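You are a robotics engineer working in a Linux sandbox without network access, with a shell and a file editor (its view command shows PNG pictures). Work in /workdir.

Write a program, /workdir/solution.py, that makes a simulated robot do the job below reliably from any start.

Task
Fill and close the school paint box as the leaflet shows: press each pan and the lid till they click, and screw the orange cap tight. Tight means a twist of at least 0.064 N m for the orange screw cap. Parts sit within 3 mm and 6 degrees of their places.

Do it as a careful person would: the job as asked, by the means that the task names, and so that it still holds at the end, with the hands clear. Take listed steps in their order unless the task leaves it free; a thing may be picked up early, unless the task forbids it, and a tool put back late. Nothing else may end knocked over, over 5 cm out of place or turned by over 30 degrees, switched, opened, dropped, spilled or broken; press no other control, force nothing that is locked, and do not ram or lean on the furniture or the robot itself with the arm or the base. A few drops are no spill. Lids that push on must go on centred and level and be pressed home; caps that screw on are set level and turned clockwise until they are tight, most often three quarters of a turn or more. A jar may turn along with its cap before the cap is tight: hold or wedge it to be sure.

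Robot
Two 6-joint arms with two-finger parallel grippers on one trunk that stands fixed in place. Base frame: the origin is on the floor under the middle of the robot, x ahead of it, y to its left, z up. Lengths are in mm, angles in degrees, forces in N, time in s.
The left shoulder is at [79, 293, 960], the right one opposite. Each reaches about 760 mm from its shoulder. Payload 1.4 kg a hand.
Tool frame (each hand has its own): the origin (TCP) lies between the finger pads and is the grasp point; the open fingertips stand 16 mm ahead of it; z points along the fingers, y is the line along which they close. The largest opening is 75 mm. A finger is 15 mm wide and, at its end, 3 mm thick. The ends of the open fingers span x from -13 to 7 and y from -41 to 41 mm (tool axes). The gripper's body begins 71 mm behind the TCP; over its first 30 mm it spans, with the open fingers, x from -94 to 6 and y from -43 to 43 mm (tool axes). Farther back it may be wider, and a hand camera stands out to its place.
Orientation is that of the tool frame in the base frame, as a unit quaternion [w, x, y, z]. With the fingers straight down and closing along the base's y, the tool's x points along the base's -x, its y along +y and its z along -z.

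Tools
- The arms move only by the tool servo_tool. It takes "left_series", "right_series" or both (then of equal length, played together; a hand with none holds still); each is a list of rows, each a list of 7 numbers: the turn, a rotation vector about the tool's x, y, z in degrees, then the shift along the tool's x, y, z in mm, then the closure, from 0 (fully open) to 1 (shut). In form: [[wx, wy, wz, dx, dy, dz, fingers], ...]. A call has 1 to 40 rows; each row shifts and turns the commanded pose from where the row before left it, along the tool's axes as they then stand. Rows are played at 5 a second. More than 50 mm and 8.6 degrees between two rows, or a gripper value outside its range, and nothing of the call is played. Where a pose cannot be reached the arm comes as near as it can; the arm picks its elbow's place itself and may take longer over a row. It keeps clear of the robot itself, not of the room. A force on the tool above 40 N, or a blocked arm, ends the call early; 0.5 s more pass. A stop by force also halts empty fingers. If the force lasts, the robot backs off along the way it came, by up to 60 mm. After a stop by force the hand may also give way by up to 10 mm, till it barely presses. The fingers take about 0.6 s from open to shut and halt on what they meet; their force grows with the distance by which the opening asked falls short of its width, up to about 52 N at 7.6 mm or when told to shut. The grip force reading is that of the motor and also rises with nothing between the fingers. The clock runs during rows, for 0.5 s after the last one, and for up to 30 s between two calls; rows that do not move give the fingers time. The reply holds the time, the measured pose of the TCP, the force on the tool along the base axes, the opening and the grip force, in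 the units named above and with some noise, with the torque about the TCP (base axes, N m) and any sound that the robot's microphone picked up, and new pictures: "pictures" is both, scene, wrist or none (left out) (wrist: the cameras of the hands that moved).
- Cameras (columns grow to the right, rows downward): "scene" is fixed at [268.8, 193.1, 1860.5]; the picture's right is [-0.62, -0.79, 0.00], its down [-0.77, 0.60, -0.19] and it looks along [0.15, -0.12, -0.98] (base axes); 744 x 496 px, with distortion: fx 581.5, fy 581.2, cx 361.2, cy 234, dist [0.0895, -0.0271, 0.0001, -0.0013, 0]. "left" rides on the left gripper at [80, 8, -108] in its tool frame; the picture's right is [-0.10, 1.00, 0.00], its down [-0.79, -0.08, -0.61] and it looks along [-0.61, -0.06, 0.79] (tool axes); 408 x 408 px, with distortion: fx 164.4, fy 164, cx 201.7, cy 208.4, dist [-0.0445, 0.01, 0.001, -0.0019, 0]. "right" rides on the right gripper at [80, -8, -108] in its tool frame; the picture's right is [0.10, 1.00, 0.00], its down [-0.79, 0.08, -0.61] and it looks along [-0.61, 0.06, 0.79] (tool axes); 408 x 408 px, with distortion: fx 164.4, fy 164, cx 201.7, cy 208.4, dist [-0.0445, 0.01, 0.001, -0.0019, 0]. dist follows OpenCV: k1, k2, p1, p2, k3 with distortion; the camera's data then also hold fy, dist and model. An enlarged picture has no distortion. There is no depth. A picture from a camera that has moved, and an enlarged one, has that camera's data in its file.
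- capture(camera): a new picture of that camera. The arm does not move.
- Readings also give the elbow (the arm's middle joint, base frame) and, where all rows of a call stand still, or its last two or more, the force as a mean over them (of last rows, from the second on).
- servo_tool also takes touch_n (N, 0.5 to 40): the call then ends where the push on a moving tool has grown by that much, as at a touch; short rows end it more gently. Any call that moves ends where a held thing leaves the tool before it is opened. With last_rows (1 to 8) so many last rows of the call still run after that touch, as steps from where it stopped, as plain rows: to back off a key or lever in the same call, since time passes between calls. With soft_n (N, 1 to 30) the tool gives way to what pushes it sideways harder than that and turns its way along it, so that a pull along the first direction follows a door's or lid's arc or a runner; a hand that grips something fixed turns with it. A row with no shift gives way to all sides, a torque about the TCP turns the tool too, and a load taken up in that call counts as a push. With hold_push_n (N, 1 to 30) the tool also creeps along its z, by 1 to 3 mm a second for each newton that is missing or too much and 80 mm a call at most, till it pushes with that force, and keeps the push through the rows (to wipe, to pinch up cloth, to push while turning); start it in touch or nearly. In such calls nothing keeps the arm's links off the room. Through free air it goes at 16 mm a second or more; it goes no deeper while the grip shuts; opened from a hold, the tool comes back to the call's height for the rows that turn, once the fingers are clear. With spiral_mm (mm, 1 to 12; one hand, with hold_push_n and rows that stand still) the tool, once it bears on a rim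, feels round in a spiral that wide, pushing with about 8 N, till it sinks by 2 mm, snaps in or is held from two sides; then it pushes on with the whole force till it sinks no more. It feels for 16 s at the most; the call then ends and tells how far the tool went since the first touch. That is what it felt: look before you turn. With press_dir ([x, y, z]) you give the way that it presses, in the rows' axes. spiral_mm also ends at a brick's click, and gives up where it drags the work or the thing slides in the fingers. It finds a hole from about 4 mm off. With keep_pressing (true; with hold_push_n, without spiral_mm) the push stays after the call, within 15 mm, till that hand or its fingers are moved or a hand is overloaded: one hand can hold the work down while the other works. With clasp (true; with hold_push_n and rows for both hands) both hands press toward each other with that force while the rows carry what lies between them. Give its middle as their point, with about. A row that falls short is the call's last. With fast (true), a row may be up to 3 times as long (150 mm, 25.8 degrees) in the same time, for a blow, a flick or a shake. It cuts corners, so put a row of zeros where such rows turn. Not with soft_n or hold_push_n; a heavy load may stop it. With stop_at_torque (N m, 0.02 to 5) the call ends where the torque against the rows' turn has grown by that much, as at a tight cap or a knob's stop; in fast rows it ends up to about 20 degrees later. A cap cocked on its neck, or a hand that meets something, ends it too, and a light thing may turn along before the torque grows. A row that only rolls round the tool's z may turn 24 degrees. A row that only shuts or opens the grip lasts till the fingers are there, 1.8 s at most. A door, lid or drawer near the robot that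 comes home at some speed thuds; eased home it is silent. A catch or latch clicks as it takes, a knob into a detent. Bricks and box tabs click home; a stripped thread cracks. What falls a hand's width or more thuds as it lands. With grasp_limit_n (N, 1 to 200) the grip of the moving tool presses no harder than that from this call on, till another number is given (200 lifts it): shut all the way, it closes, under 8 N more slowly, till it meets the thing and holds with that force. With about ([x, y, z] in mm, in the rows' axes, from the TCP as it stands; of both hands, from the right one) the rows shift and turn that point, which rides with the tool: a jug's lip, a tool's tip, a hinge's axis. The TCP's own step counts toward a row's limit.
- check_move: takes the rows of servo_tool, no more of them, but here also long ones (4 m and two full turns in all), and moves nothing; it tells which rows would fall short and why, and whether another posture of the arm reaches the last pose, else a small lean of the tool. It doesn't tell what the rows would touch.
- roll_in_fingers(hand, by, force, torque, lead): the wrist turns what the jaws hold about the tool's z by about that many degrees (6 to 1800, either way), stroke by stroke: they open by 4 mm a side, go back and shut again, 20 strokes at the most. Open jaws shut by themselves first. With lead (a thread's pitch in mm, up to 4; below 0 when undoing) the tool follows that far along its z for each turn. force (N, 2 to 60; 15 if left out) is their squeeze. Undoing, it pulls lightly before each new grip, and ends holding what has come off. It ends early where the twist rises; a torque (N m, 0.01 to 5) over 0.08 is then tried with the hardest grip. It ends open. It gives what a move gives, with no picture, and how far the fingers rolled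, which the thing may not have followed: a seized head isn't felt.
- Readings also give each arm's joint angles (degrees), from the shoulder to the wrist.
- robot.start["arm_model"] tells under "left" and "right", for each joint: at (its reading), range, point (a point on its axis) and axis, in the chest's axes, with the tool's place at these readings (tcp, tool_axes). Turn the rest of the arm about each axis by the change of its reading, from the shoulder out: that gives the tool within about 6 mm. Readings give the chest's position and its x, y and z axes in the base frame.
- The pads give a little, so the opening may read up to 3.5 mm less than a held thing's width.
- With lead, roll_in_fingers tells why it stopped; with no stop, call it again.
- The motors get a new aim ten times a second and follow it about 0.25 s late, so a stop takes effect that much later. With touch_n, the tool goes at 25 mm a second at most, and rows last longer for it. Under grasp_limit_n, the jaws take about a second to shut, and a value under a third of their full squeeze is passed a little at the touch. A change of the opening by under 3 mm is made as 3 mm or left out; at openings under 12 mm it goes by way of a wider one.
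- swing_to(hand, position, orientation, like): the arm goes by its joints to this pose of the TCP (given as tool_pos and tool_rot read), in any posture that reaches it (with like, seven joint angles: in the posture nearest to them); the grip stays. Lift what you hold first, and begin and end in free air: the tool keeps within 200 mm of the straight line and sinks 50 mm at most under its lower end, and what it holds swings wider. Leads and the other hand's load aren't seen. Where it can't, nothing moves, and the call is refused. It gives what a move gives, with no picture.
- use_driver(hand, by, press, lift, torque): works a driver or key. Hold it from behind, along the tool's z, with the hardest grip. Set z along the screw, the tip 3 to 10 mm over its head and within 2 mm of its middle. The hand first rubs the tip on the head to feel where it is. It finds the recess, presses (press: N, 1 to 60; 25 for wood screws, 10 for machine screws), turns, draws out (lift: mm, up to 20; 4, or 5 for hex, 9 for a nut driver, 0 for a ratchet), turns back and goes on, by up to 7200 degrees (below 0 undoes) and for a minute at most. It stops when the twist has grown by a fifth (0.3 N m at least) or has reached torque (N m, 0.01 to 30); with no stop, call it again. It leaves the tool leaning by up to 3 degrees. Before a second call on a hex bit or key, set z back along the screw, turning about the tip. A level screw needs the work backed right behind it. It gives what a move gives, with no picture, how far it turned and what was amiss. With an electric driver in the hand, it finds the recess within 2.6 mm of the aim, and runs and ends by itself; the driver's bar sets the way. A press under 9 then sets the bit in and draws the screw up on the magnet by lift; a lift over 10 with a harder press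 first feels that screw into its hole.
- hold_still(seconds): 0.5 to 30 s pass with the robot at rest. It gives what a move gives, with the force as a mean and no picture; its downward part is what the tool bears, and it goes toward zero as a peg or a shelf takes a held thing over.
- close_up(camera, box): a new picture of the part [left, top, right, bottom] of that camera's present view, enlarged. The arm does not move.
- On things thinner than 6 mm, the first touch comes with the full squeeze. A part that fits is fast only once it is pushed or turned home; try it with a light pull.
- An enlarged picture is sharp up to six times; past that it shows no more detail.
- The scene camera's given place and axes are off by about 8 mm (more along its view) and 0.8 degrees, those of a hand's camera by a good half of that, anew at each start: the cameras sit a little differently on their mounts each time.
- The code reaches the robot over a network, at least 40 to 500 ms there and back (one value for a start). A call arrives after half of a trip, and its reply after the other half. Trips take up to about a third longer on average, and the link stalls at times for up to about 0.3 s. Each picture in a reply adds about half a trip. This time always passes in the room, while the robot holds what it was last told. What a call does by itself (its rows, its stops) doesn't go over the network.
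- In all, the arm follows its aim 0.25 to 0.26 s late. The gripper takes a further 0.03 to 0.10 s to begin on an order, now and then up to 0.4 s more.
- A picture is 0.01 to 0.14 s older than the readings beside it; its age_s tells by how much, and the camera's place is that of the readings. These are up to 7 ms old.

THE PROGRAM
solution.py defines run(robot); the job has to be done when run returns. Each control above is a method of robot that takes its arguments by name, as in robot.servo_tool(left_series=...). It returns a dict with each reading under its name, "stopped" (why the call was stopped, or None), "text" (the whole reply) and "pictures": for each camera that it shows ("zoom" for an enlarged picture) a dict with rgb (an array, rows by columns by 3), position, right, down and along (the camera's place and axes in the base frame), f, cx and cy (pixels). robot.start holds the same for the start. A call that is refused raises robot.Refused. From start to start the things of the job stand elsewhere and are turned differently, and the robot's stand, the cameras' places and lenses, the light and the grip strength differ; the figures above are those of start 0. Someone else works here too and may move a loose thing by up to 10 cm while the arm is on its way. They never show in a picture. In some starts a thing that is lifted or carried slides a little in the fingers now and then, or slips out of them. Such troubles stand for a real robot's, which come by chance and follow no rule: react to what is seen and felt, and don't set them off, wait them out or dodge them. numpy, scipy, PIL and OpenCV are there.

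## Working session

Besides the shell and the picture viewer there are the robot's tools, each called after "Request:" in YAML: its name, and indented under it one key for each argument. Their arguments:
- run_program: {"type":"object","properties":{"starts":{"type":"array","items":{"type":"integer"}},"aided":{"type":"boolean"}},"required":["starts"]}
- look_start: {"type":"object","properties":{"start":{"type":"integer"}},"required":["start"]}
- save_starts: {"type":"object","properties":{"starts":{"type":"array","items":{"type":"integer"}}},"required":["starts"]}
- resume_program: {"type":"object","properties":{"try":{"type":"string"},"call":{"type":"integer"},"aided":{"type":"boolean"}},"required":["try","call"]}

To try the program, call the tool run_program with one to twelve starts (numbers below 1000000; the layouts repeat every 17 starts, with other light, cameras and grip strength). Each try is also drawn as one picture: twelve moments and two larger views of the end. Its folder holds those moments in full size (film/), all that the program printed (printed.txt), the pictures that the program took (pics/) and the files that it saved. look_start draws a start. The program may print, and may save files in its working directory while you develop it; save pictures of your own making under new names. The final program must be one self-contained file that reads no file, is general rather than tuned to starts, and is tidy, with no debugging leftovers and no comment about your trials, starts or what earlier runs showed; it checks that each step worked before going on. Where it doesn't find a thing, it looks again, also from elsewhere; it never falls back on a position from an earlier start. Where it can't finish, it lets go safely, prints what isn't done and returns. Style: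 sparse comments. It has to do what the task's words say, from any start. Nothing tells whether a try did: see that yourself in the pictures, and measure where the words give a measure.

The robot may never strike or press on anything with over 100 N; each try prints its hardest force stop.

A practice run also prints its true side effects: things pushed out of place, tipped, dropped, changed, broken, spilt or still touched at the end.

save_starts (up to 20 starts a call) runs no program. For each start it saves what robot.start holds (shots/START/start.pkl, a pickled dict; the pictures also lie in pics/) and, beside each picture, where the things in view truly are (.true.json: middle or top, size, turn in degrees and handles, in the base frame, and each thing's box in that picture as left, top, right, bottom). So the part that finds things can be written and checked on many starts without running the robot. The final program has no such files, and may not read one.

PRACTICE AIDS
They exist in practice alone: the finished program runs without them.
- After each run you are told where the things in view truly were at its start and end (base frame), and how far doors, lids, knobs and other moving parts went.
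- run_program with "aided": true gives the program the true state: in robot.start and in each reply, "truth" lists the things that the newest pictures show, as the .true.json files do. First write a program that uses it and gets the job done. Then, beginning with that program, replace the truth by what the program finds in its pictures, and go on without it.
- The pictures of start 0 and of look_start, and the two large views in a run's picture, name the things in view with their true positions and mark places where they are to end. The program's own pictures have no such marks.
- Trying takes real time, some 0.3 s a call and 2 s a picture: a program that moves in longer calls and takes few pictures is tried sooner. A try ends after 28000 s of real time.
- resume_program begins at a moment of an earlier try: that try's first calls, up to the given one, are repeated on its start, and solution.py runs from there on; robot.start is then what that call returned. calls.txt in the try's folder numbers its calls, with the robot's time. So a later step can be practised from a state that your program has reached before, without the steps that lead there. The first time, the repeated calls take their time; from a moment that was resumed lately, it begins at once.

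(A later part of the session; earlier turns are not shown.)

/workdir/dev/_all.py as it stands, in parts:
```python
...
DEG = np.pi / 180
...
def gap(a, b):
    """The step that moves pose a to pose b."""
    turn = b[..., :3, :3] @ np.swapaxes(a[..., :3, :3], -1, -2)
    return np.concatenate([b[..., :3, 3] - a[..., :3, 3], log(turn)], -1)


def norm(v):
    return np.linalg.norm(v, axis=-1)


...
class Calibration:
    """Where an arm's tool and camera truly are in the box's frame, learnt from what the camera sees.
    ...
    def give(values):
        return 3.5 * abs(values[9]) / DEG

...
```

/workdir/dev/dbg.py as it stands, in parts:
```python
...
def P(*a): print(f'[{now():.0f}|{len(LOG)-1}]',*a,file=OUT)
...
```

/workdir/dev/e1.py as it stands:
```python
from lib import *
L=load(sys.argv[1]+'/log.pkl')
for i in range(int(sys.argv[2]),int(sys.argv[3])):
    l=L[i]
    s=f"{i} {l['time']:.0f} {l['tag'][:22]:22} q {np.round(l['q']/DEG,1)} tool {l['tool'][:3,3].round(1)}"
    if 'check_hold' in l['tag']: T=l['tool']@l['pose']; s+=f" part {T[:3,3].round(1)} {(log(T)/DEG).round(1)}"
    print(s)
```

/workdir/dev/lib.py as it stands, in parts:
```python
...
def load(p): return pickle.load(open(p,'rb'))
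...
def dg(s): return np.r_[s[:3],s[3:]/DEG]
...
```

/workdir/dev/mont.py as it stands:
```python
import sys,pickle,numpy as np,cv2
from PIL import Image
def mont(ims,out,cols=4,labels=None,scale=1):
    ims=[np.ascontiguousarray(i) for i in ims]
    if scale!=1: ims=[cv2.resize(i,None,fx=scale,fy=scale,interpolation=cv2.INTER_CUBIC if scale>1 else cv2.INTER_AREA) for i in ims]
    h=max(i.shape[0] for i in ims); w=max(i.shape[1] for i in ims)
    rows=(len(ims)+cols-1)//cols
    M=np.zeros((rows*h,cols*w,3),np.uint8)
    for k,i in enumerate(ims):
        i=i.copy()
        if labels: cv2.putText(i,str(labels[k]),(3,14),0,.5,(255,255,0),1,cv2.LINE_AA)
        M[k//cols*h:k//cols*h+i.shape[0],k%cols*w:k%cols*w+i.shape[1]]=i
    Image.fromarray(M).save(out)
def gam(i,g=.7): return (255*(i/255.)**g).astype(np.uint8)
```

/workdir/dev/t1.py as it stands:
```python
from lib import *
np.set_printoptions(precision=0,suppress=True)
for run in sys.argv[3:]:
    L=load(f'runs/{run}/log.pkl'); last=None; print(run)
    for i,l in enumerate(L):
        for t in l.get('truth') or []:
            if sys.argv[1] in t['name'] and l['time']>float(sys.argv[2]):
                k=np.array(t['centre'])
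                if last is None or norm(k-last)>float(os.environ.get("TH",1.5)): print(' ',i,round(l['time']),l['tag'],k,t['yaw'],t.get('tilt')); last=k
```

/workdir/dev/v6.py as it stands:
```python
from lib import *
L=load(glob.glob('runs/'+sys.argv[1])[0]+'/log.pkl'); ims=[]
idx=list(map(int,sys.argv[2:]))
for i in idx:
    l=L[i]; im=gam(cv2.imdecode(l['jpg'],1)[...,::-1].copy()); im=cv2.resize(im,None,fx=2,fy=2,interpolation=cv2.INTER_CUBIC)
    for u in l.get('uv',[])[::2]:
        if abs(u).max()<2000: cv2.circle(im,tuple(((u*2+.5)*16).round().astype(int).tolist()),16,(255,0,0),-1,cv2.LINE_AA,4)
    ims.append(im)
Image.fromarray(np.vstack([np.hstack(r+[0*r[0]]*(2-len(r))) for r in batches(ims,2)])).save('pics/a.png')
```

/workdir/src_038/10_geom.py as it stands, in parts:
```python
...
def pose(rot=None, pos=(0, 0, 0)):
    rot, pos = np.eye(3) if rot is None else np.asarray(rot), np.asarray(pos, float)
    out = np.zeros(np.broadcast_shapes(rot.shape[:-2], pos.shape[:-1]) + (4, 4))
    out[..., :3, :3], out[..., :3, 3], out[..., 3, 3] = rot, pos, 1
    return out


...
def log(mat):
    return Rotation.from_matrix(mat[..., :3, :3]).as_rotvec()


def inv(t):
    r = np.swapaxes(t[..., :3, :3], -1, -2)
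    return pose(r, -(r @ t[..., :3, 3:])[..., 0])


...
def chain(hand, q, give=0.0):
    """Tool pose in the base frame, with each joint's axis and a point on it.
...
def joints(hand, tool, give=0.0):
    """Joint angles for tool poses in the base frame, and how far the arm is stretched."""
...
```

```bash
cd /workdir && grep -n "FULL_STRETCH =\|UPPER_ARM,\|ELBOW_BEND =" src/10_geom.py; cat dev/lib.py; cat > dev/e3.py <<'E'
from lib import *
np.set_printoptions(precision=1,suppress=True,linewidth=200)
run=sys.argv[1]; L=load(run+'/log.pkl'); P=load(run+'/parts.pkl')
i=int(sys.argv[2]); l=L[i]
box,seat,values=P['cal'][0 if l['hand']=='left' else 1]
cal=Calibration(l['hand'],box,seat); cal.values=values
print('give',cal.give(values), 'box',box[:3,3])
for z in (90.5,26.3):
    tool=pose(None,(0,0,z))@inv(l['pose']); q,sp=cal.joints(tool)
    print(z,'goal',q/DEG,sp,cal.tool(q)[:3,3],'read',chain(l['hand'],q)[0][:3,3])
print('actual',l['q']/DEG,cal.tool(l['q'])[:3,3],l['tool'][:3,3],'read',chain(l['hand'],l['q'])[0][:3,3])
E
python dev/e3.py runs/039_start217 467; awk '/===== lid/,0' runs/038_start200/trace.txt | cut -c1-150 | head -50
```

```text
76:UPPER_ARM, FOREARM, ELBOW_BEND, WRIST = 264.0, np.hypot(245, 60), np.arctan2(60, 245), 74.0
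77:FULL_STRETCH = UPPER_ARM + FOREARM + 1
103:    elbow = shoulder + link(UPPER_ARM, q[1])
import pickle,glob,sys,time,os
sys.path.insert(0,'/workdir/dev')
from mont import *
exec(compile(''.join(open(f).read() for f in sorted(glob.glob('/workdir/src/[0-9]*.py'))),'/workdir/dev/_all.py','exec'))
open('/workdir/dev/_all.py','w').write(''.join(open(f).read() for f in sorted(glob.glob('/workdir/src/[0-9]*.py'))))
np.set_printoptions(precision=2,suppress=True,linewidth=200)
def rtool(r,h):
    q=r[h+'_tool_rot']; return pose(Rotation.from_quat([*q[1:],q[0]]).as_matrix(),r[h+'_tool_pos'])
def pcam(p):
    return pose(Rotation.from_matrix(np.array([p['right'],p['down'],p['along']]).T).as_matrix(),p['position'])
def load(p): return pickle.load(open(p,'rb'))
def draw(view,edges,scale=2,col=(255,0,0),im=None,g=.7):
    if im is None:
        im=gam(view.rgb.clip(0,255),g); im[view.clear<.5]=(im[view.clear<.5]*.7+[0,30,0]).astype('u1')
        im=cv2.resize(im,None,fx=scale,fy=scale,interpolation=cv2.INTER_CUBIC)
    if edges is not None:
      pts=edges.points if hasattr(edges,'points') else edges
      for u in view.pixels(pts)[0]:
        if abs(u).max()<5000: cv2.circle(im,tuple((((u+.5)*scale-.5)*16).round().astype(int).tolist()),16,col,-1,cv2.LINE_AA,4)
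    return im
def dg(s): return np.r_[s[:3],s[3:]/DEG]
def lview(l,block=True):
    if 'rgb' not in l: l['rgb']=cv2.imdecode(l['jpg'],1)[...,::-1 if l.get('bgr') else 1].copy()
    v=View(dict(rgb=l['rgb'],f=l['f'],cx=l['centre'][0]+.5,cy=l['centre'][1]+.5),l['cam']); v.tool=l['tool']; v.opening=l['opening']; v.raw=l['rgb']
    if block: v.block_fingers(l['tool'],l['opening'])
    return v
give 7.634502557757038 box [536.1 -63.9 752. ]
90.5 goal [-42.1  72.7  13.3  68.3  21.1 -42. ] -11.831345704883688 [-16.8   9.7 122.3] read [517.4 -69.1 885.4]
26.3 goal [-42.1  66.6  40.   47.6  21.1 -42.1] 2.9923664730619066 [-6.   0.1 62.7] read [518.5 -70.8 821.6]
actual [-42.   52.   55.9  46.5  21.2 -42.2] [-31.5  23.4 115.4] [-31.5  23.4 115.3] read [493.2 -46.7 873.9]
[1480|418] ===== lid cpu 66 [211, 201]
[1480|418] plan left at [ 42.1 281.3  18.8] w 60.0 tilt 30 cost 4.2 g [-5.7  0.  37.2] askew 0 margin 58
[1490|419]    track find<take 0.65 245 [0.  2.1 0.2 0.4 0.3 0.3] open 74.5
[1494|420]    track find<take 0.63 237 [ 0.4  0.4  0.7 -0.1  0.2  0.4] open 74.5
[1498|421]    track find<take 0.62 229 [-1.6 -0.5  0.2 -0.1 -0.  -0.6] open 74.5
[1502|422]    hold take 0.68 210 1 [-0.1 -0.1  0.2  0.5  0.   0.6] open 59.5
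[1502|422]  taken 59.5 paint []
[1502|422]  bring insert [ 0.   0.  90.5] tilt 30 up [0. 0. 1.]
[1507|423]    slid? 0.48 212 [-0.1  0.   0.4 -0.  -0.2  0. ]
[1507|423]    hold bring 0.48 211 2 [-0.  -0.   0.1 -0.  -0.1  0. ] open 59.5
[1507|424]    box l True 0.76 557 [-0.9 -0.4  1.3  0.1  0.1  0. ]
[1511|424] ** SETBACK lid something holds the arm up insert transfer advance
[1513|424]  bring insert [ 0.   0.  90.5] tilt 30 up [0. 0. 1.]
[1516|425]    hold bring 0.52 210 3 [-0. -0.  0.  0.  0.  0.] open 59.5
[1516|426]    box l True 0.77 557 [0.2 2.  0.8 0.1 0.1 0.2]
[1525|427]    slid? 0.48 212 [-0.5  0.   0.4 -0.  -0.1  0.1]
[1525|427]    hold offset 0.46 211 4 [-0.  0.  0. -0. -0. -0.] open 59.5
[1525|428]    box l True 0.71 537 [-1.2 -1.3 -0.9 -0.1  0.1 -0.2]
[1525|428]   offset line_up [-6.3  4.2 -7.4  0.5  0.7 -0.1] F [ 0.4  0.3 -0.2]
[1529|429]    slid? 0.5 206 [ 1.7 -0.  -2.3 -0.   0.7  0.2]
[1529|429]    hold offset 0.47 211 4 [-0.2  0.   0.1 -0.1 -0.  -0.1] open 59.5
[1529|430]    box l True 0.69 489 [ 0.4 -0.2  0.4 -0.  -0.  -0. ]
[1529|430]   offset line_up [-3.7  2.   2.8 -0.2 -0.2 -0.3] F [-1.9  1.7 -0.3]
[1532|431]    slid? 0.51 207 [ 5.4  0.1 -2.1 -0.1 -2.   0. ]
[1532|431]    hold offset 0.48 211 4 [-0.1 -0.   0.1 -0.1  0.  -0.1] open 59.5
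[1532|432]    box l True 0.7 487 [-0.5 -0.8  0.4 -0.  -0.1 -0.1]
[1532|432]   offset line_up [-2.5  1.2  3.3 -0.5 -0.5 -0.3] F [ 5.5 -4.1 -3.1]
[1536|433]    slid? 0.51 207 [ 5.4  0.  -2.1 -0.  -1.6  0.1]
[1536|433]    hold offset 0.49 212 4 [-0.1  0.   0.1 -0.  -0.  -0. ] open 59.5
[1536|434]    box l True 0.69 496 [ 0.5  0.1  0.4 -0.  -0.   0. ]
[1536|434]   offset line_up [-2.3  1.5  3.4 -0.4 -0.4 -0.2] F [ 2.2 -2.2 -1.4]
[1541|435]    slid? 0.49 211 [-0.1 -0.   0.2  0.  -0.   0.1]
[1541|435]    hold offset 0.49 211 4 [-0.  -0.   0.   0.  -0.   0.1] open 59.5
[1541|436]    box l True 0.69 506 [-0.3 -0.2 -0.7 -0.   0.  -0. ]
[1541|436]   offset feel_in [-4.9  4.3 -4.8  0.5  0.7 -0.1] F [ 3.4 -2.6 -0.6]
[1545|437]    hold offset 0.49 211 4 [-0.1 -0.   0.1 -0.   0.  -0. ] open 59.5
[1545|438]    box l True 0.71 489 [ 0.6  0.4  0.2 -0.  -0.   0. ]
[1545|438]   offset feel_in [-0.7  1.  -3.8  0.2  0.3  0.2] F [-0.2 -1.2 -0.9]
[1549|439]    slid? 0.58 208 [-1.7  0.   1.9 -0.1  0.4 -0.1]
[1549|439]    hold offset 0.49 212 4 [-0.  0.  0. -0.  0. -0.] open 59.5
[1549|440]    box l True 0.72 478 [-0.1 -0.1 -0.1  0.  -0.  -0. ]
[1549|440]   offset feel_in [ 0.4  0.2 -2.6  0.2  0.2  0.1] F [ 0.   0.6 -1.4]
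[1554|440]   !! left ['follow', 'press', 'insert'] ['heard: snap', 'stops so far: 3']
[1554|440]   pressed clicks 13 [ 1.5 -3.2 16.7] [55. 19. 15.]
[1554|440]   let_go 70.0 [ 1.5 -3.2 16.7] [55. 19. 15.] at [-10.1   1.3  55.5] yaw 0 w 59.5
[1559|440]  inserted lid True [0. 0. 0. 0. 0. 0.]
```

```bash
cd /workdir && python dev/e1.py runs/039_start207 70 74; python dev/t1.py well 0 runs/039_start207 | head -20; python dev/v6.py 039_start207 70 71 72 73; sed -n '/ 214\./,/ 238\./p' runs/039_start207/calls.txt
```

```text
70 221 find<take              q [-17.8  73.2  41.2  17.  -16.9  17.4] tool [107.3  71.5  52.5]
71 223 find<take              q [-18.   72.6  49.1   6.2 -16.9  16.6] tool [108.4  68.7  33.4]
72 227 find<take              q [-18.2  74.2  48.3   5.7 -16.7  15.8] tool [107.7  66.7  21.6]
73 232 find<take              q [-20.4  69.4  56.7   2.6  -5.6   9.3] tool [96.1 71.5 22.8]
138 214.3 s servo_tool
139 214.4 s close_up
140 220.8 s servo_tool
141 220.9 s close_up
142 222.4 s servo_tool
143 223.4 s servo_tool
144 223.5 s close_up
145 225.0 s servo_tool
146 226.0 s servo_tool
147 227.0 s servo_tool
148 227.1 s close_up
149 228.8 s servo_tool
150 229.8 s servo_tool
151 230.8 s servo_tool
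152 231.8 s servo_tool
153 231.9 s close_up
154 234.8 s servo_tool
155 235.6 s servo_tool
156 236.8 s servo_tool
157 238.2 s servo_toolTraceback (most recent call last):
  File "/workdir/dev/t1.py", line 4, in <module>
    L=load(f'runs/{run}/log.pkl'); last=None; print(run)
  File "/workdir/dev/lib.py", line 11, in load
    def load(p): return pickle.load(open(p,'rb'))
                                    ~~~~^^^^^^^^
FileNotFoundError: [Errno 2] No such file or directory: 'runs/runs/039_start207/log.pkl'
```

View /workdir/pics/a.png

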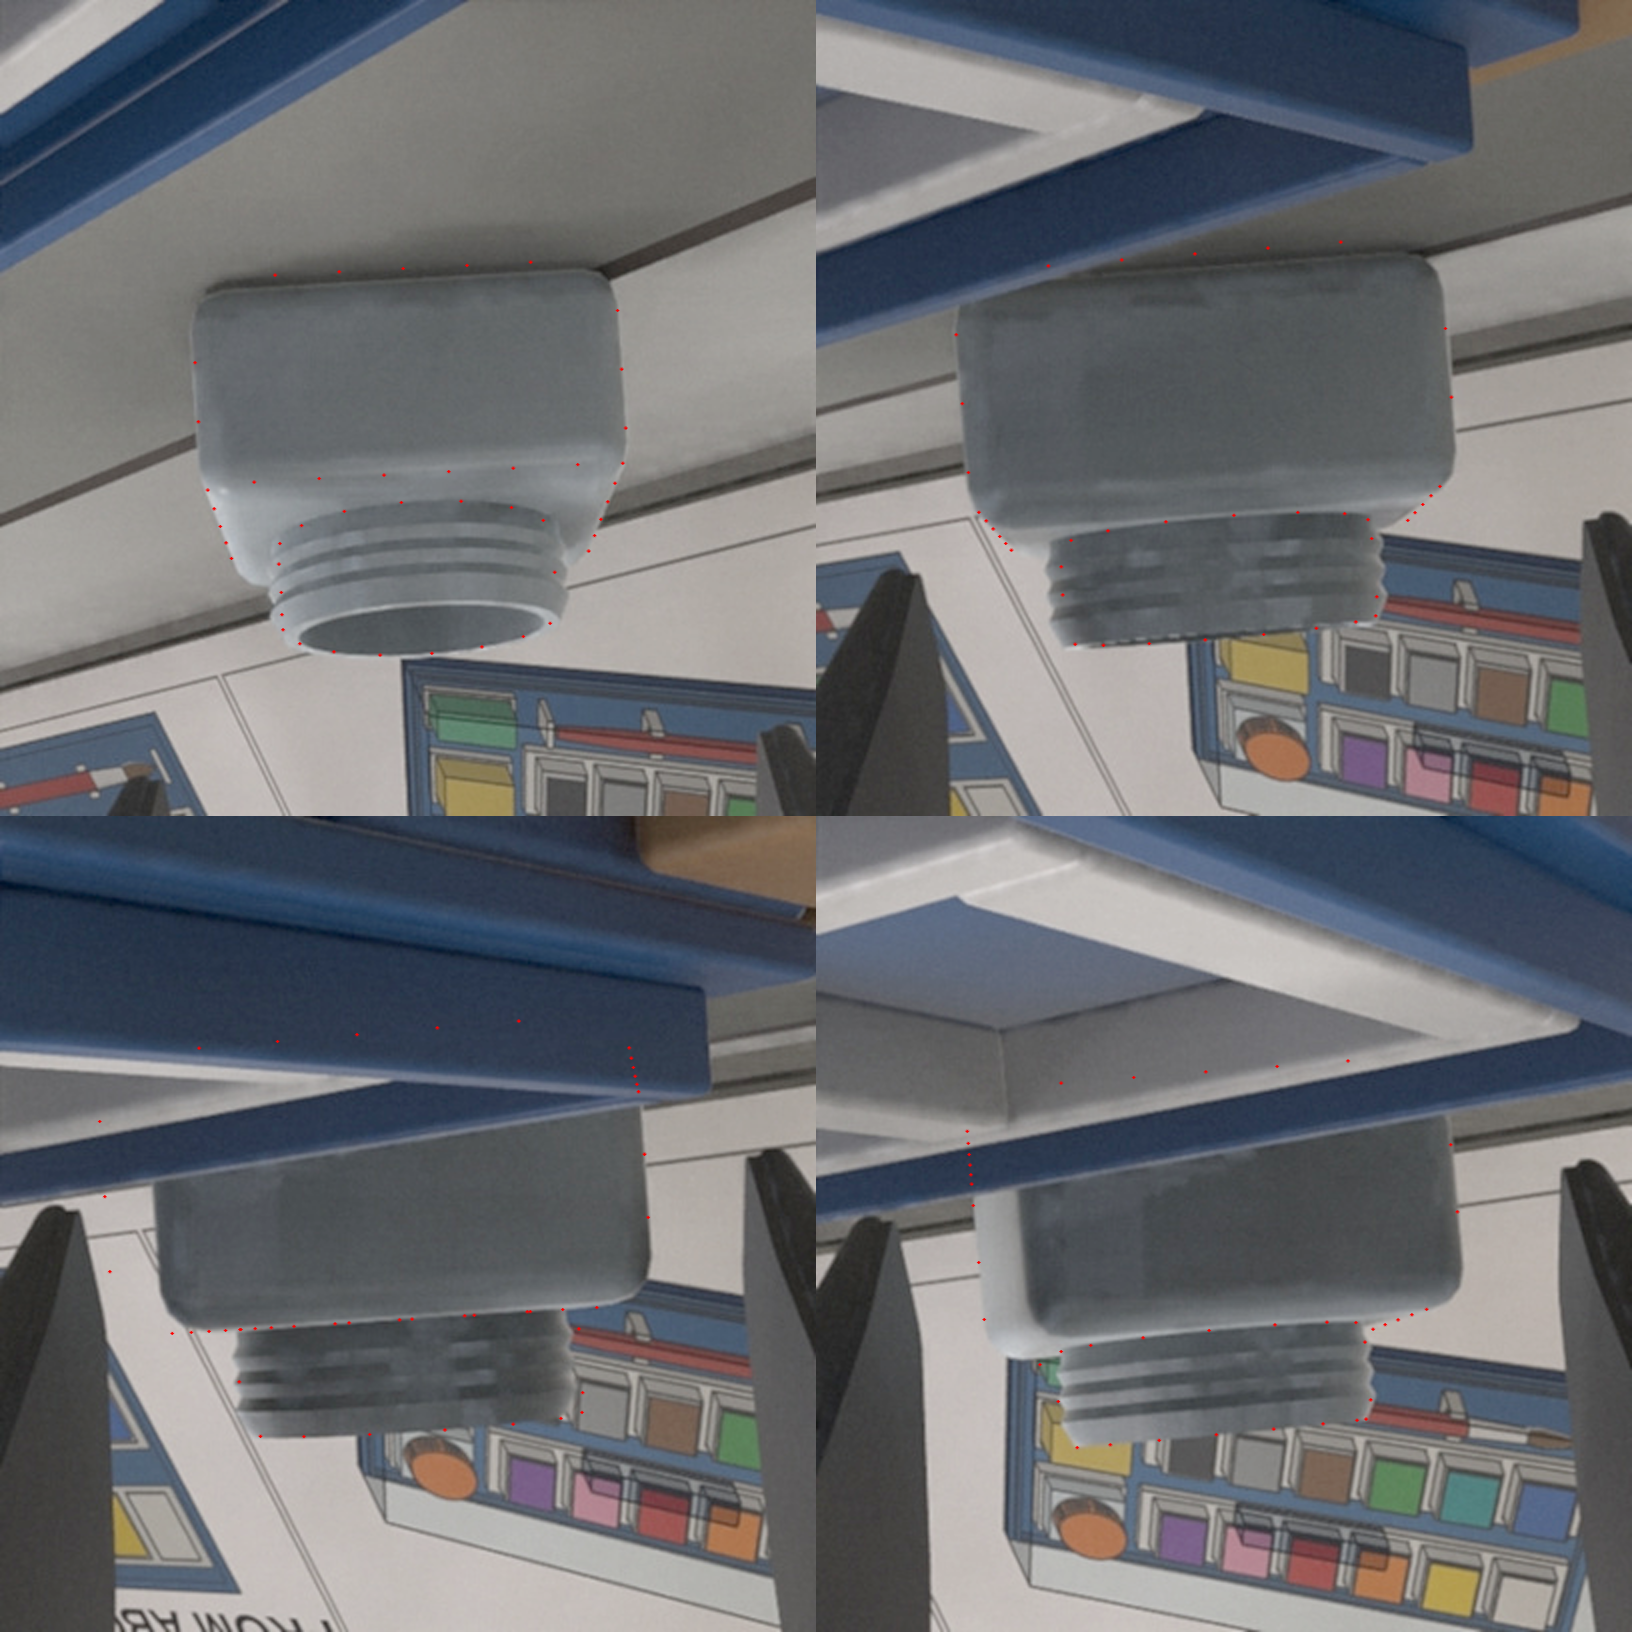

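```bash
cd /workdir && cat src/45_search.py src/35_terrain.py; sed -n '/^class Fit/,$p' src/20_view.py
```

```text
# ---------------------------------------------------------------- finding a part's pose

def turned_up(ups, step):
    """Orientations that bring each of these directions of a part to the top, at every yaw."""
    axis = np.cross(ups, Z) + 1e-6 * X
    upright = Rotation.from_rotvec(unit(axis) * np.arccos(np.clip(ups[:, 2:], -1, 1))).as_matrix()
    return (rot(Z, np.arange(0, 360, step) * DEG)[:, None] @ upright).reshape(-1, 3, 3)


def sphere(n):
    k = np.arange(n) + 0.5
    z = 1 - 2 * k / n
    return np.c_[np.sqrt(1 - z * z) * np.cos(2.39996 * k), np.sqrt(1 - z * z) * np.sin(2.39996 * k), z]


def angle_between(a, b, turns):
    """The least angle from orientations a to b, for a part that these turns leave unchanged."""
    trace = np.einsum("...ij,kij->...k", a, b @ turns)
    return np.arccos(np.clip((trace.max(-1) - 1) / 2, -1, 1))


def distinct(orientations, turns, apart, most=None):
    kept, left = [], np.arange(len(orientations))
    while len(left) and len(kept) != most:
        kept.append(left[0])
        left = left[angle_between(orientations[left], orientations[left[0]], turns) > apart]
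    return np.array(kept)


class Patch:
    """How clearly edges of each direction show in a view around a point, as seen straight along the ray to it."""

    CELL, SIZE, WAYS = 0.75, 124, 8

    def __init__(self, view, point):
        self.eye, self.point = view.eye, point
        self.ahead, self.distance = unit(point - view.eye), norm(point - view.eye)
        first = unit(np.cross(view.cam[:3, 1], self.ahead))
        self.axes = np.array([first, np.cross(self.ahead, first)])
        half = self.CELL * self.SIZE / 2
        uv = view.pixels(point + grid((-half, -half), (half, half), 0, self.CELL)[..., :2] @ self.axes)[0]
        blur = max(0.35 * self.CELL * view.f / self.distance, 0.1)
        rgb = view.sample(cv2.GaussianBlur(view.rgb, (0, 0), blur), uv)
        self.seen = cv2.erode((view.sample(view.clear, uv) > 0.99).astype(np.float32), np.ones((3, 3)))
        slopes = np.gradient(rgb, axis=(0, 1))
        whole = np.sqrt((slopes[0] ** 2 + slopes[1] ** 2).sum(-1)) + 1e-6
        floor = 3 * np.median(whole[self.seen > 0]) if self.seen.any() else 1
        self.maps = []
        for angle in np.arange(self.WAYS) * np.pi / self.WAYS:
            across = norm(np.cos(angle) * slopes[0] + np.sin(angle) * slopes[1])
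            clear = (across ** 2 / (across ** 2 + floor ** 2) * (across / whole) ** 8).astype(np.float32)
            clear = cv2.GaussianBlur(cv2.dilate(clear, np.ones((3, 3))), (0, 0), 1)
            self.maps.append((clear - 0.3) * self.seen)
        self.maps = np.array(self.maps).ravel()

    def scan(self, sketch, orientations, reach):
        """For each orientation the best score within reach, and the sideways shift that gives it."""
        return [np.concatenate(each) for each in zip(*(self.match(sketch, some, reach) for some in batches(orientations, 300)))]

    def match(self, sketch, orientations, reach):
        points, along, _, _, _, seen = sketch.outline((self.eye - self.point) @ orientations)
        frames = np.swapaxes(orientations, 1, 2) @ np.c_[self.axes.T, self.ahead]
        order = np.argsort(~seen, 1, kind="stable")[:, :seen.sum(1).max()]
        points, along = (np.take_along_axis(v, order[..., None], 1) @ frames for v in (points, along))
        seen = np.take_along_axis(seen, order, 1) * norm(along[..., :2])
        cells = points[..., :2] / (1 + points[..., 2:] / self.distance) / self.CELL + self.SIZE / 2
        ways = np.round(np.arctan2(along[..., 0], -along[..., 1]) / np.pi * self.WAYS).astype(int) % self.WAYS
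        steps = np.arange(-(reach // 1.5), reach // 1.5 + 1).astype(int) * 2
        shifts = np.array([s for s in itertools.product(steps, steps) if norm(s) * self.CELL <= reach])
        index = (ways * self.SIZE ** 2 + cells.round() @ (self.SIZE, 1)).astype(np.int32)
        weights = seen.astype(np.float32)
        scores = np.array([(self.maps.take(index + s, mode="clip") * weights).sum(1) for s in shifts @ (self.SIZE, 1)])
        return scores.max(0), shifts[scores.argmax(0)] * self.CELL @ self.axes


@functools.cache
def orientations_of(sketch):
    """All ways in which a part can lie, and a factor that favours the flat ones."""
    flat = turned_up(np.r_[np.eye(3), -np.eye(3)], 7.5)
    every = np.r_[flat, turned_up(sphere(230), 360 / 27)]
    kept = distinct(every, sketch.turns, 5 * DEG)
    return every[kept], 1 + 0.08 * (kept < len(flat))


SKETCHES = {shape: Shape(shape.name, 2 * shape.half, pieces, turns) for shape, pieces, turns in (
    (PAN, [Block((21.5, 31.5, 14.2), 1, 0, 4.5)], ANY_WAY_UP),
    (WELL, [Block((34, 34, 18), 3.9, -3.65, 5), Drum(24, 7.3, 0.3, 9, 5), Mouth(21.3, 12.65, 1, 5)], spins(4)),
    (DABBER, [Block((36, 26, 18), 2.8, 0, 4.5)], ANY_WAY_UP),
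    (ERASER, [Block((40, 18, 15), 2, 0, 4.5)], ANY_WAY_UP),
    (CAP, [Drum(31.7, 12, 1.4, 0, 4)], spins(24) + [turn @ rot(X, np.pi) for turn in spins(24)]))}


def search(shape, views, patches, reach=9.0):
    """The best fit of a shape that lies any way up near the patches' point."""
    sketch = SKETCHES[shape]
    ways, favour = orientations_of(sketch)
    scores, shifts = map(np.array, zip(*(patch.scan(sketch, ways, reach) for patch in patches)))
    order, fits = np.argsort(-scores.sum(0) * favour), []
    axes = np.array([patch.axes for patch in patches])
    for k in order[distinct(ways[order], sketch.turns, 20 * DEG, 5)]:
        seen = np.einsum("vij,vj->vi", axes, shifts[:, k])
        shift = np.linalg.lstsq(np.r_[axes.reshape(-1, 3), 0.15 * np.eye(3)], np.r_[seen.ravel(), 0, 0, 0])[0]
        rest = np.array([(s - a.T @ a @ shift) @ v.cam[:3, :2] for s, a, v in zip(shifts[:, k], axes, views)])
        for flip in (np.eye(3), rot(X, np.pi))[:1 + (shape is PAN)]:
            fits.append(Fit(shape.edges, views, pose(ways[k] @ flip, patches[0].point + shift), sigmas(5, 10),
                            (2.5, 1.5, 1, 0.7), slack=1.5, shifts=rest))
    return max(fits, key=lambda fit: fit.merit)


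def unhidden(shape, terrain, held=False):
    """A model that gives those edges of a shape that the terrain does not hide. A held one is posed in tool axes."""
    def model(view, place):
        edges, closing = shape.edges(view, place), place[1, :3]
        edges.points = edges.points - held * shape.squash * np.outer(edges.points @ closing, closing)
        points, eye = apply(view.frame @ place, edges.points), apply(view.frame, [view.eye])
        path = points[:, None] + unit(eye - points)[:, None] * np.arange(2, 75, 3)[:, None]
        return edges[terrain.clearance(path) > 0]
    return model


def seat_fit(shape, terrain, views, place):
    """How well a part shows right at a place, going only by those of its edges whose look is known."""
    def model(view, _):
        edges = unhidden(shape, terrain)(view, place)
        return edges[edges.sign != 0]
    return Fit(model, views, place, sigmas((0.7, 0.7, 1.2), 1.2), (3, 2, 1.5, 1, 0.7))


def track(shape, view, place, spread, axis, model, reach=12):
    """Finds a part near where it was, when it may have shifted, and turned a little about an axis."""
    reaches = (4, 3, 2, 1, 0.7) if shape in SKETCHES else (9, 6, 4, 3, 2, 1)
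    fits = [Fit(model, [view], place, spread, reaches)]
    if fits[0].share < 0.85:
        if shape in SKETCHES:
            ways = rot(axis, np.arange(-24, 25, 6) * DEG) @ place[:3, :3]
            scores, shifts = Patch(view, place[:3, 3]).scan(SKETCHES[shape], ways, reach)
            starts = [pose(ways[k], place[:3, 3] + shifts[k]) for k in np.argsort(-scores)[:2]]
        else:
            starts = [moved(place, (0, 0, 0, *axis * angle * DEG)) for angle in (-18, -12, -6, 6, 12, 18)]
            starts += [moved(place, way * reach * 0.7) for way in spins(6) @ view.cam[:3, 0]]
        fits += [Fit(model, [view], start, 2 * spread, reaches, place) for start in starts]
    return max(fits, key=lambda fit: fit.merit)


# ---------------------------------------------------------------- what stands on the table

TABLE = -12.0
BOARD = np.array([[-155.0, -415.0], [125.0, 415.0]])


class Terrain:
    """The height of the table and of all that is on it, on a millimetre grid."""

    LOW, SIZE = np.array([-480, -720]), np.array([800, 1440])

    def __init__(self, height=None):
        self.height = np.full(self.SIZE, TABLE, np.float32) if height is None else height

    def copy(self):
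        return Terrain(self.height.copy())

    def add(self, points):
        cells = (np.asarray(points)[:, :2] - self.LOW).round().astype(np.int32)
        low, high = np.clip(cells.min(0), 0, self.SIZE), np.clip(cells.max(0) + 1, 0, self.SIZE)
        patch = self.height[low[0]:high[0], low[1]:high[1]]
        if patch.size:
            cover = cv2.fillConvexPoly(np.zeros(patch.shape, np.uint8), cv2.convexHull((cells - low)[:, ::-1].copy()), 1)
            np.maximum(patch, np.max(np.asarray(points)[:, 2]), out=patch, where=cover > 0)

    def widened(self, margin, steps=0, drop=0.0):
        """Everything grown sideways by margin, then by further steps of 2 mm that each lie lower by drop."""
        height = cv2.dilate(self.height, np.ones((2 * margin + 1,) * 2, np.uint8))
        for _ in range(steps):
            height = np.maximum(height, cv2.dilate(height, np.ones((5, 5), np.uint8)) - drop)
        return Terrain(height)

    def at(self, points):
        cells = np.clip((points[..., :2] - self.LOW + 0.5).astype(np.int32), 0, self.SIZE - 1)
        return self.height[cells[..., 0], cells[..., 1]]

    def clearance(self, points):
        return (points[..., 2] - self.at(points)).min(-1)


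def furniture(box):
    """The fixed things around the empty box, whose pose in the base frame is given."""
    terrain = Terrain()
    terrain.add(corners((*BOARD[0], 0), (*BOARD[1], 0)))
    for height in range(0, 300, 10):  # the leaflet leans back on its stand
        terrain.add(corners((150 + height / 2, -320, 0), (320, 320, height + 10)))
    terrain.add(apply(inv(box), corners((-200, -520, 0), (150, 520, 895))))  # the robot's trunk
    for hand in HANDS:
        terrain.add(apply(inv(box), arm_root(hand) + corners((-55, -55, 0), (55, 55, 80))))
    terrain.add(corners((*-BOX_HALF, 0), (*BOX_HALF, 6)))
    for side, (near, far) in itertools.product((-1, 1), (((72, -120), BOX_HALF), ((-75, 117), BOX_HALF))):
        terrain.add(corners((*near, 0), (*far, 12)) * (side, side, 1))
    for centre, size, kind in box_tops():
        if kind > 0:
            terrain.add(centre + corners((*-size / 2, 0), (*size / 2, 0)))
    return terrain
class Fit:
    """A model's pose found from its edges in some views, held near a prior pose.

    model(view, pose) gives the edges in sight, in the model's own frame. Each view may be off
    sideways by about slack. info is the pictures' information matrix, support the number of edge
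    points that were found where the pose puts them, and share their part of all points in sight.
    """

    def __init__(self, model, views, start, spread, reaches, prior=None, slack=1e-3, shifts=None):
        self.pose, self.shifts = start, np.zeros((len(views), 2)) if shifts is None else shifts
        prior = start if prior is None else prior
        hold = np.eye(6 + self.shifts.size) / slack ** 2
        hold[:6, :6] = np.diag(spread ** -2.0) if np.ndim(spread) == 1 else np.linalg.inv(spread)
        for reach in reaches:
            found = [find_steps(v, model(v, self.pose).placed(self.seen_by(v, k)), reach) for k, v in enumerate(views)]
            local = [apply(inv(self.seen_by(v, k)), found[k][0].points) for k, v in enumerate(views)]
            trust = np.concatenate([f[3] ** 2 / (f[3] ** 2 + (3.5 * v.grain) ** 2) for f, v in zip(found, views)])
            for tolerance in (0.6 * reach, 0.3 * reach):
                parts = [self.linearise(v, k, local[k], found[k]) for k, v in enumerate(views)]
                miss, slopes, noise = (np.concatenate(x) for x in zip(*parts))
                weight = trust / (1 + (miss / np.maximum(tolerance, noise)) ** 2) ** 2 / noise ** 2 / 8
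                info = slopes.T * weight @ slopes
                pull = slopes.T @ (weight * miss) + hold @ np.r_[gap(self.pose, prior), -self.shifts.ravel()]
                step = np.linalg.solve(info + hold, pull)
                self.pose, self.shifts = moved(self.pose, step[:6]), self.shifts + step[6:].reshape(-1, 2)
        self.info, self.spread = info[:6, :6], np.linalg.inv(info + hold)[:6, :6]
        self.support = float((trust / (1 + ((miss - slopes @ step) / (2 * noise)) ** 4)).sum())
        self.count = len(trust)
        self.share, self.merit = self.support / max(self.count, 1), self.support - 0.4 * self.count

    def seen_by(self, view, k):
        return pose(self.pose[:3, :3], self.pose[:3, 3] + view.cam[:3, :2] @ self.shifts[k])

    def linearise(self, view, k, local, found):
        edges, normal, target, _ = found
        place = self.seen_by(view, k)
        points = apply(place, local)
        uv, depth = view.pixels(points)
        push = np.c_[normal, -((uv - view.centre) * normal).sum(1) / view.f] @ view.cam[:3, :3].T
        slopes = np.c_[push, np.cross(points - place[:3, 3], push), np.zeros((len(uv), self.shifts.size))]
        slopes[:, 6 + 2 * k:8 + 2 * k] = normal
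        scale = depth / view.f
        return ((target - uv) * normal).sum(1) * scale, slopes, np.hypot(edges.blur, 0.5 * scale)
```

```bash
cd /workdir && cat > dev/e4.py <<'E'
from lib import *
np.set_printoptions(precision=1,suppress=True,linewidth=200)
allj=[]
for run in sorted(sys.argv[1:]):
    if not os.path.exists(run+'/log.pkl'): continue
    L=load(run+'/log.pkl')
    for i,l in enumerate(L):
        if l['tag']=='find<take' and 'pose' in l and L[i-1]['tag']=='find<take' and l['time']-L[i-1]['time']<9 and norm(l['tool'][:3,3]-L[i-1]['tool'][:3,3])>0.5:
            d=dg(gap(L[i-1]['pose'],l['pose'])); allj.append((norm(d[:3]),norm(d[3:])))
            if norm(d[:3])>4.5 or norm(d[3:])>5:
                n=L[i+1]; tr=[(t['name'],t) for t in l['truth'] or []]
                def near(l):
                    ts=[t for t in l['truth'] or [] if l_shape in t['name']]
                    return ts
                l_shape=l['shape']; a,b=near(L[i-1]),near(l); mv=[]
                for t in b:
                    for u in a:
                        if u['name']==t['name']: mv.append(round(norm(np.subtract(t['middle'],u['middle'])),1))
                print(run[5:],i,l['shape'],round(L[i-1]['share'],2),round(l['share'],2),d,'tilt',round(np.arccos(-l['tool'][2,2])/DEG),'moved',max(mv,default=None),'next',n['tag'][:16],round(n.get('share',0),2))
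print(len(allj),np.quantile(allj,[.5,.9,.99],axis=0))
E
python dev/e4.py runs/039* runs/038* runs/037* runs/036*
```

```text
Traceback (most recent call last):
  File "/workdir/dev/e4.py", line 18, in <module>
    if u['name']==t['name']: mv.append(round(norm(np.subtract(t['middle'],u['middle'])),1))
                                                              ~^^^^^^^^^^
KeyError: 'middle'
```

```bash
cd /workdir && cat dev/t1.py; python - <<'E'
import pickle
L=pickle.load(open('runs/039_start207/log.pkl','rb'))
for i in (70,71,72,73,74): print([t for t in L[i]['truth'] if 'well' in t['name']])
E
```

```text
from lib import *
np.set_printoptions(precision=0,suppress=True)
for run in sys.argv[3:]:
    L=load(f'runs/{run}/log.pkl'); last=None; print(run)
    for i,l in enumerate(L):
        for t in l.get('truth') or []:
            if sys.argv[1] in t['name'] and l['time']>float(sys.argv[2]):
                k=np.array(t['centre'])
                if last is None or norm(k-last)>float(os.environ.get("TH",1.5)): print(' ',i,round(l['time']),l['tag'],k,t['yaw'],t.get('tilt')); last=k
[{'name': 'square water well', 'centre': [696.0, 47.0, 764.0], 'size': [34.0, 34.0, 25.0], 'yaw': -44.0, 'tilt': 0, 'foot_top_z': [752.0, 777.0]}]
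[{'name': 'square water well', 'centre': [696.0, 47.0, 764.0], 'size': [34.0, 34.0, 25.0], 'yaw': -44.0, 'tilt': 0, 'foot_top_z': [752.0, 777.0]}]
[{'name': 'square water well', 'centre': [696.0, 47.0, 764.0], 'size': [34.0, 34.0, 25.0], 'yaw': -44.0, 'tilt': 0, 'foot_top_z': [752.0, 777.0]}]
[{'name': 'square water well', 'centre': [696.0, 47.0, 764.0], 'size': [34.0, 34.0, 25.0], 'yaw': -44.0, 'tilt': 0, 'foot_top_z': [752.0, 777.0]}]
[{'name': 'square water well', 'centre': [727.0, 39.0, 752.0], 'size': [34.0, 34.0, 25.0], 'yaw': -99.0, 'tilt': 0, 'foot_top_z': [740.0, 765.0]}]
```

```bash
cd /workdir && sed -i "s/'middle'/'centre'/g" dev/e4.py && python dev/e4.py runs/039* runs/038* runs/037* runs/036*
```

```text
036_start170 293 pan 0.81 0.61 [0.6 0.3 0.7 1.5 5.6 0.4] tilt 45 moved 0.0 next find<take 0.54
036_start170 490 lid 0.34 0.55 [11.4  6.3  0.3 -2.4  1.1  1.1] tilt 23 moved None next find<take 0.57
036_start171 235 pan 0.84 0.7 [-3.9  1.9  1.8  3.5  4.8  3.5] tilt 45 moved 0.0 next find<take 0.71
036_start172 129 pan 0.64 0.89 [-17.4  -3.2 -17.5   2.6 -15.9 -17.6] tilt 44 moved 0.0 next find<take 0.51
036_start172 130 pan 0.89 0.51 [  5.7   3.    9.9  -0.5  -2.2 -10.9] tilt 43 moved 5.0 next find<take 0.83
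036_start172 131 pan 0.51 0.83 [ 1.4  4.2 -0.6  1.   0.8  7.4] tilt 45 moved 0.0 next find<take 0.62
036_start172 140 pan 0.65 0.8 [-0.9  0.6 -0.7  0.2  5.   1. ] tilt 49 moved 0.0 next check_hold<take 0.87
036_start172 156 pan 0.76 0.68 [ 4.8  3.6 -0.9  2.4 -1.3  1.5] tilt 51 moved 0.0 next find<take 0.81
036_start172 424 well 0.64 0.66 [-2.2 -5.7  1.6 -1.6 -1.  -2.3] tilt 35 moved 0.0 next check_hold<take 0.72
036_start176 257 pan 0.89 0.75 [ 3.3  2.9 -1.8 -7.5  3.4 -3.3] tilt 52 moved 0.0 next find<take 0.77
036_start176 258 pan 0.75 0.77 [-2.2 -1.4  2.9 -4.3 -0.1 -7.7] tilt 44 moved 0.0 next find<take 0.59
036_start176 259 pan 0.77 0.59 [-9.3 -8.3 -1.8 -5.8  4.7  5.1] tilt 40 moved 0.0 next check_hold<take 0.24
036_start182 72 pan 0.71 0.56 [-5.5  0.6  2.1  1.   2.4  0.7] tilt 36 moved 0.0 next find<take 0.59
036_start182 317 well 0.53 0.64 [ -2.2   1.5   0.7  -0.7   5.2 -13.2] tilt 38 moved 0.0 next check_hold<take 0.61
036_start182 330 well 0.64 0.76 [ 1.1  0.2  0.7  2.7 -5.6 -1.1] tilt 37 moved 0.0 next check_hold<take 0.57
036_start183 204 pan 0.98 0.85 [ -0.1  -0.2  -0.3  14.7 -98.8 149.6] tilt 46 moved 0.0 next find<take 0.6
036_start183 205 pan 0.85 0.6 [ 2.9 -2.5 -0.8  1.4 -0.1  4.9] tilt 47 moved 0.0 next find<take 0.72
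038_start188 219 pan 0.8 0.64 [-2.9  3.1  1.8  2.5  3.8  2. ] tilt 45 moved 0.0 next find<take 0.64
038_start191 277 well 0.61 0.61 [ 1.4 -0.7  0.1 -0.6 -0.1 -8.4] tilt 53 moved 0.0 next find<take 0.69
038_start191 278 well 0.61 0.69 [-0.7  2.1 -0.3 -3.6  2.7  3.4] tilt 53 moved 0.0 next find<take 0.65
038_start194 78 pan 0.84 0.87 [ 0.4  0.4 -6.3  0.5  0.5  0. ] tilt 37 moved 0.0 next find<take 0.78
038_start194 79 pan 0.87 0.78 [ 0.4  0.5  5.3 -0.   0.1  0.3] tilt 38 moved 0.0 next find<take 0.79
038_start200 110 pan 0.98 0.85 [ 6.9 -0.   4.3  0.  -0.8  0.1] tilt 37 moved 0.0 next find<take 0.68
039_start204 296 pan 0.85 0.66 [-4.  -0.1  1.1  1.5  5.2  2.7] tilt 45 moved 0.0 next find<take 0.65
039_start204 337 well 0.76 0.63 [-1.5 -0.   0.4 -1.2  2.   5.2] tilt 44 moved 0.0 next find<take 0.71
039_start204 338 well 0.63 0.71 [ 1.3  2.6 -0.5 -0.2 -3.4 -4.8] tilt 42 moved 0.0 next check_hold<take 0.78
039_start204 452 dabber 0.94 0.29 [-13.7   3.5   0.    1.1  -2.9  25.3] tilt 33 moved 14.0 next views_of<inspect 0.91
039_start206 234 pan 0.97 0.8 [ 4.1  2.7  4.3 -0.1 -1.  -1.4] tilt 44 moved 1.4 next find<take 0.64
039_start206 256 pan 0.84 0.55 [ 3.5  5.  -1.1  1.   0.6  0.6] tilt 52 moved 0.0 next find<take 0.69
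039_start206 376 pan 0.94 0.83 [-4.6 -0.9  0.3  0.  -0.1  0.2] tilt 37 moved 3.0 next find<take 0.79
039_start206 574 lid 0.63 0.66 [-3.5  3.2 -0.4  0.8  2.1 -0.3] tilt 60 moved None next find<take 0.73
039_start207 72 well 0.79 0.84 [-9.4  8.  -0.3  2.   1.1 10.4] tilt 54 moved 0.0 next find<take 0.8
039_start208 274 well 0.67 0.75 [ 1.3  0.2 -0.2 -4.5  2.8  2.2] tilt 52 moved 0.0 next find<take 0.72
039_start208 275 well 0.75 0.72 [-0.2 -0.7  0.1  4.2 -2.4 -1.5] tilt 47 moved 0.0 next check_hold<take 0.74
039_start211 79 pan 0.81 0.82 [ 0.1  0.7 -4.5  1.  -0.7  0. ] tilt 37 moved 0.0 next find<take 0.7
039_start211 80 pan 0.82 0.7 [0.3 0.5 3.8 5.1 3.7 1. ] tilt 38 moved 0.0 next find<take 0.69
039_start211 81 pan 0.7 0.69 [ 0.5  2.3 -8.1 -0.8 -0.6 -1. ] tilt 43 moved 0.0 next check_hold<take 0.82
039_start215 100 pan 0.66 0.55 [-2.  -0.7  2.3  0.7 -6.5  1.4] tilt 30 moved 0.0 next find<take 0.45
039_start215 106 pan 0.65 0.5 [ 0.8  0.3  1.2  1.1 -5.5  1.9] tilt 30 moved 0.0 next find<take 0.42
039_start215 107 pan 0.5 0.42 [ 1.7 -0.2 -2.2 -0.5  5.4 -1.8] tilt 35 moved 0.0 next views_of<inspect 0.79
2169 [[0.7 0.2]
 [1.7 1. ]
 [4.5 5.7]]
```

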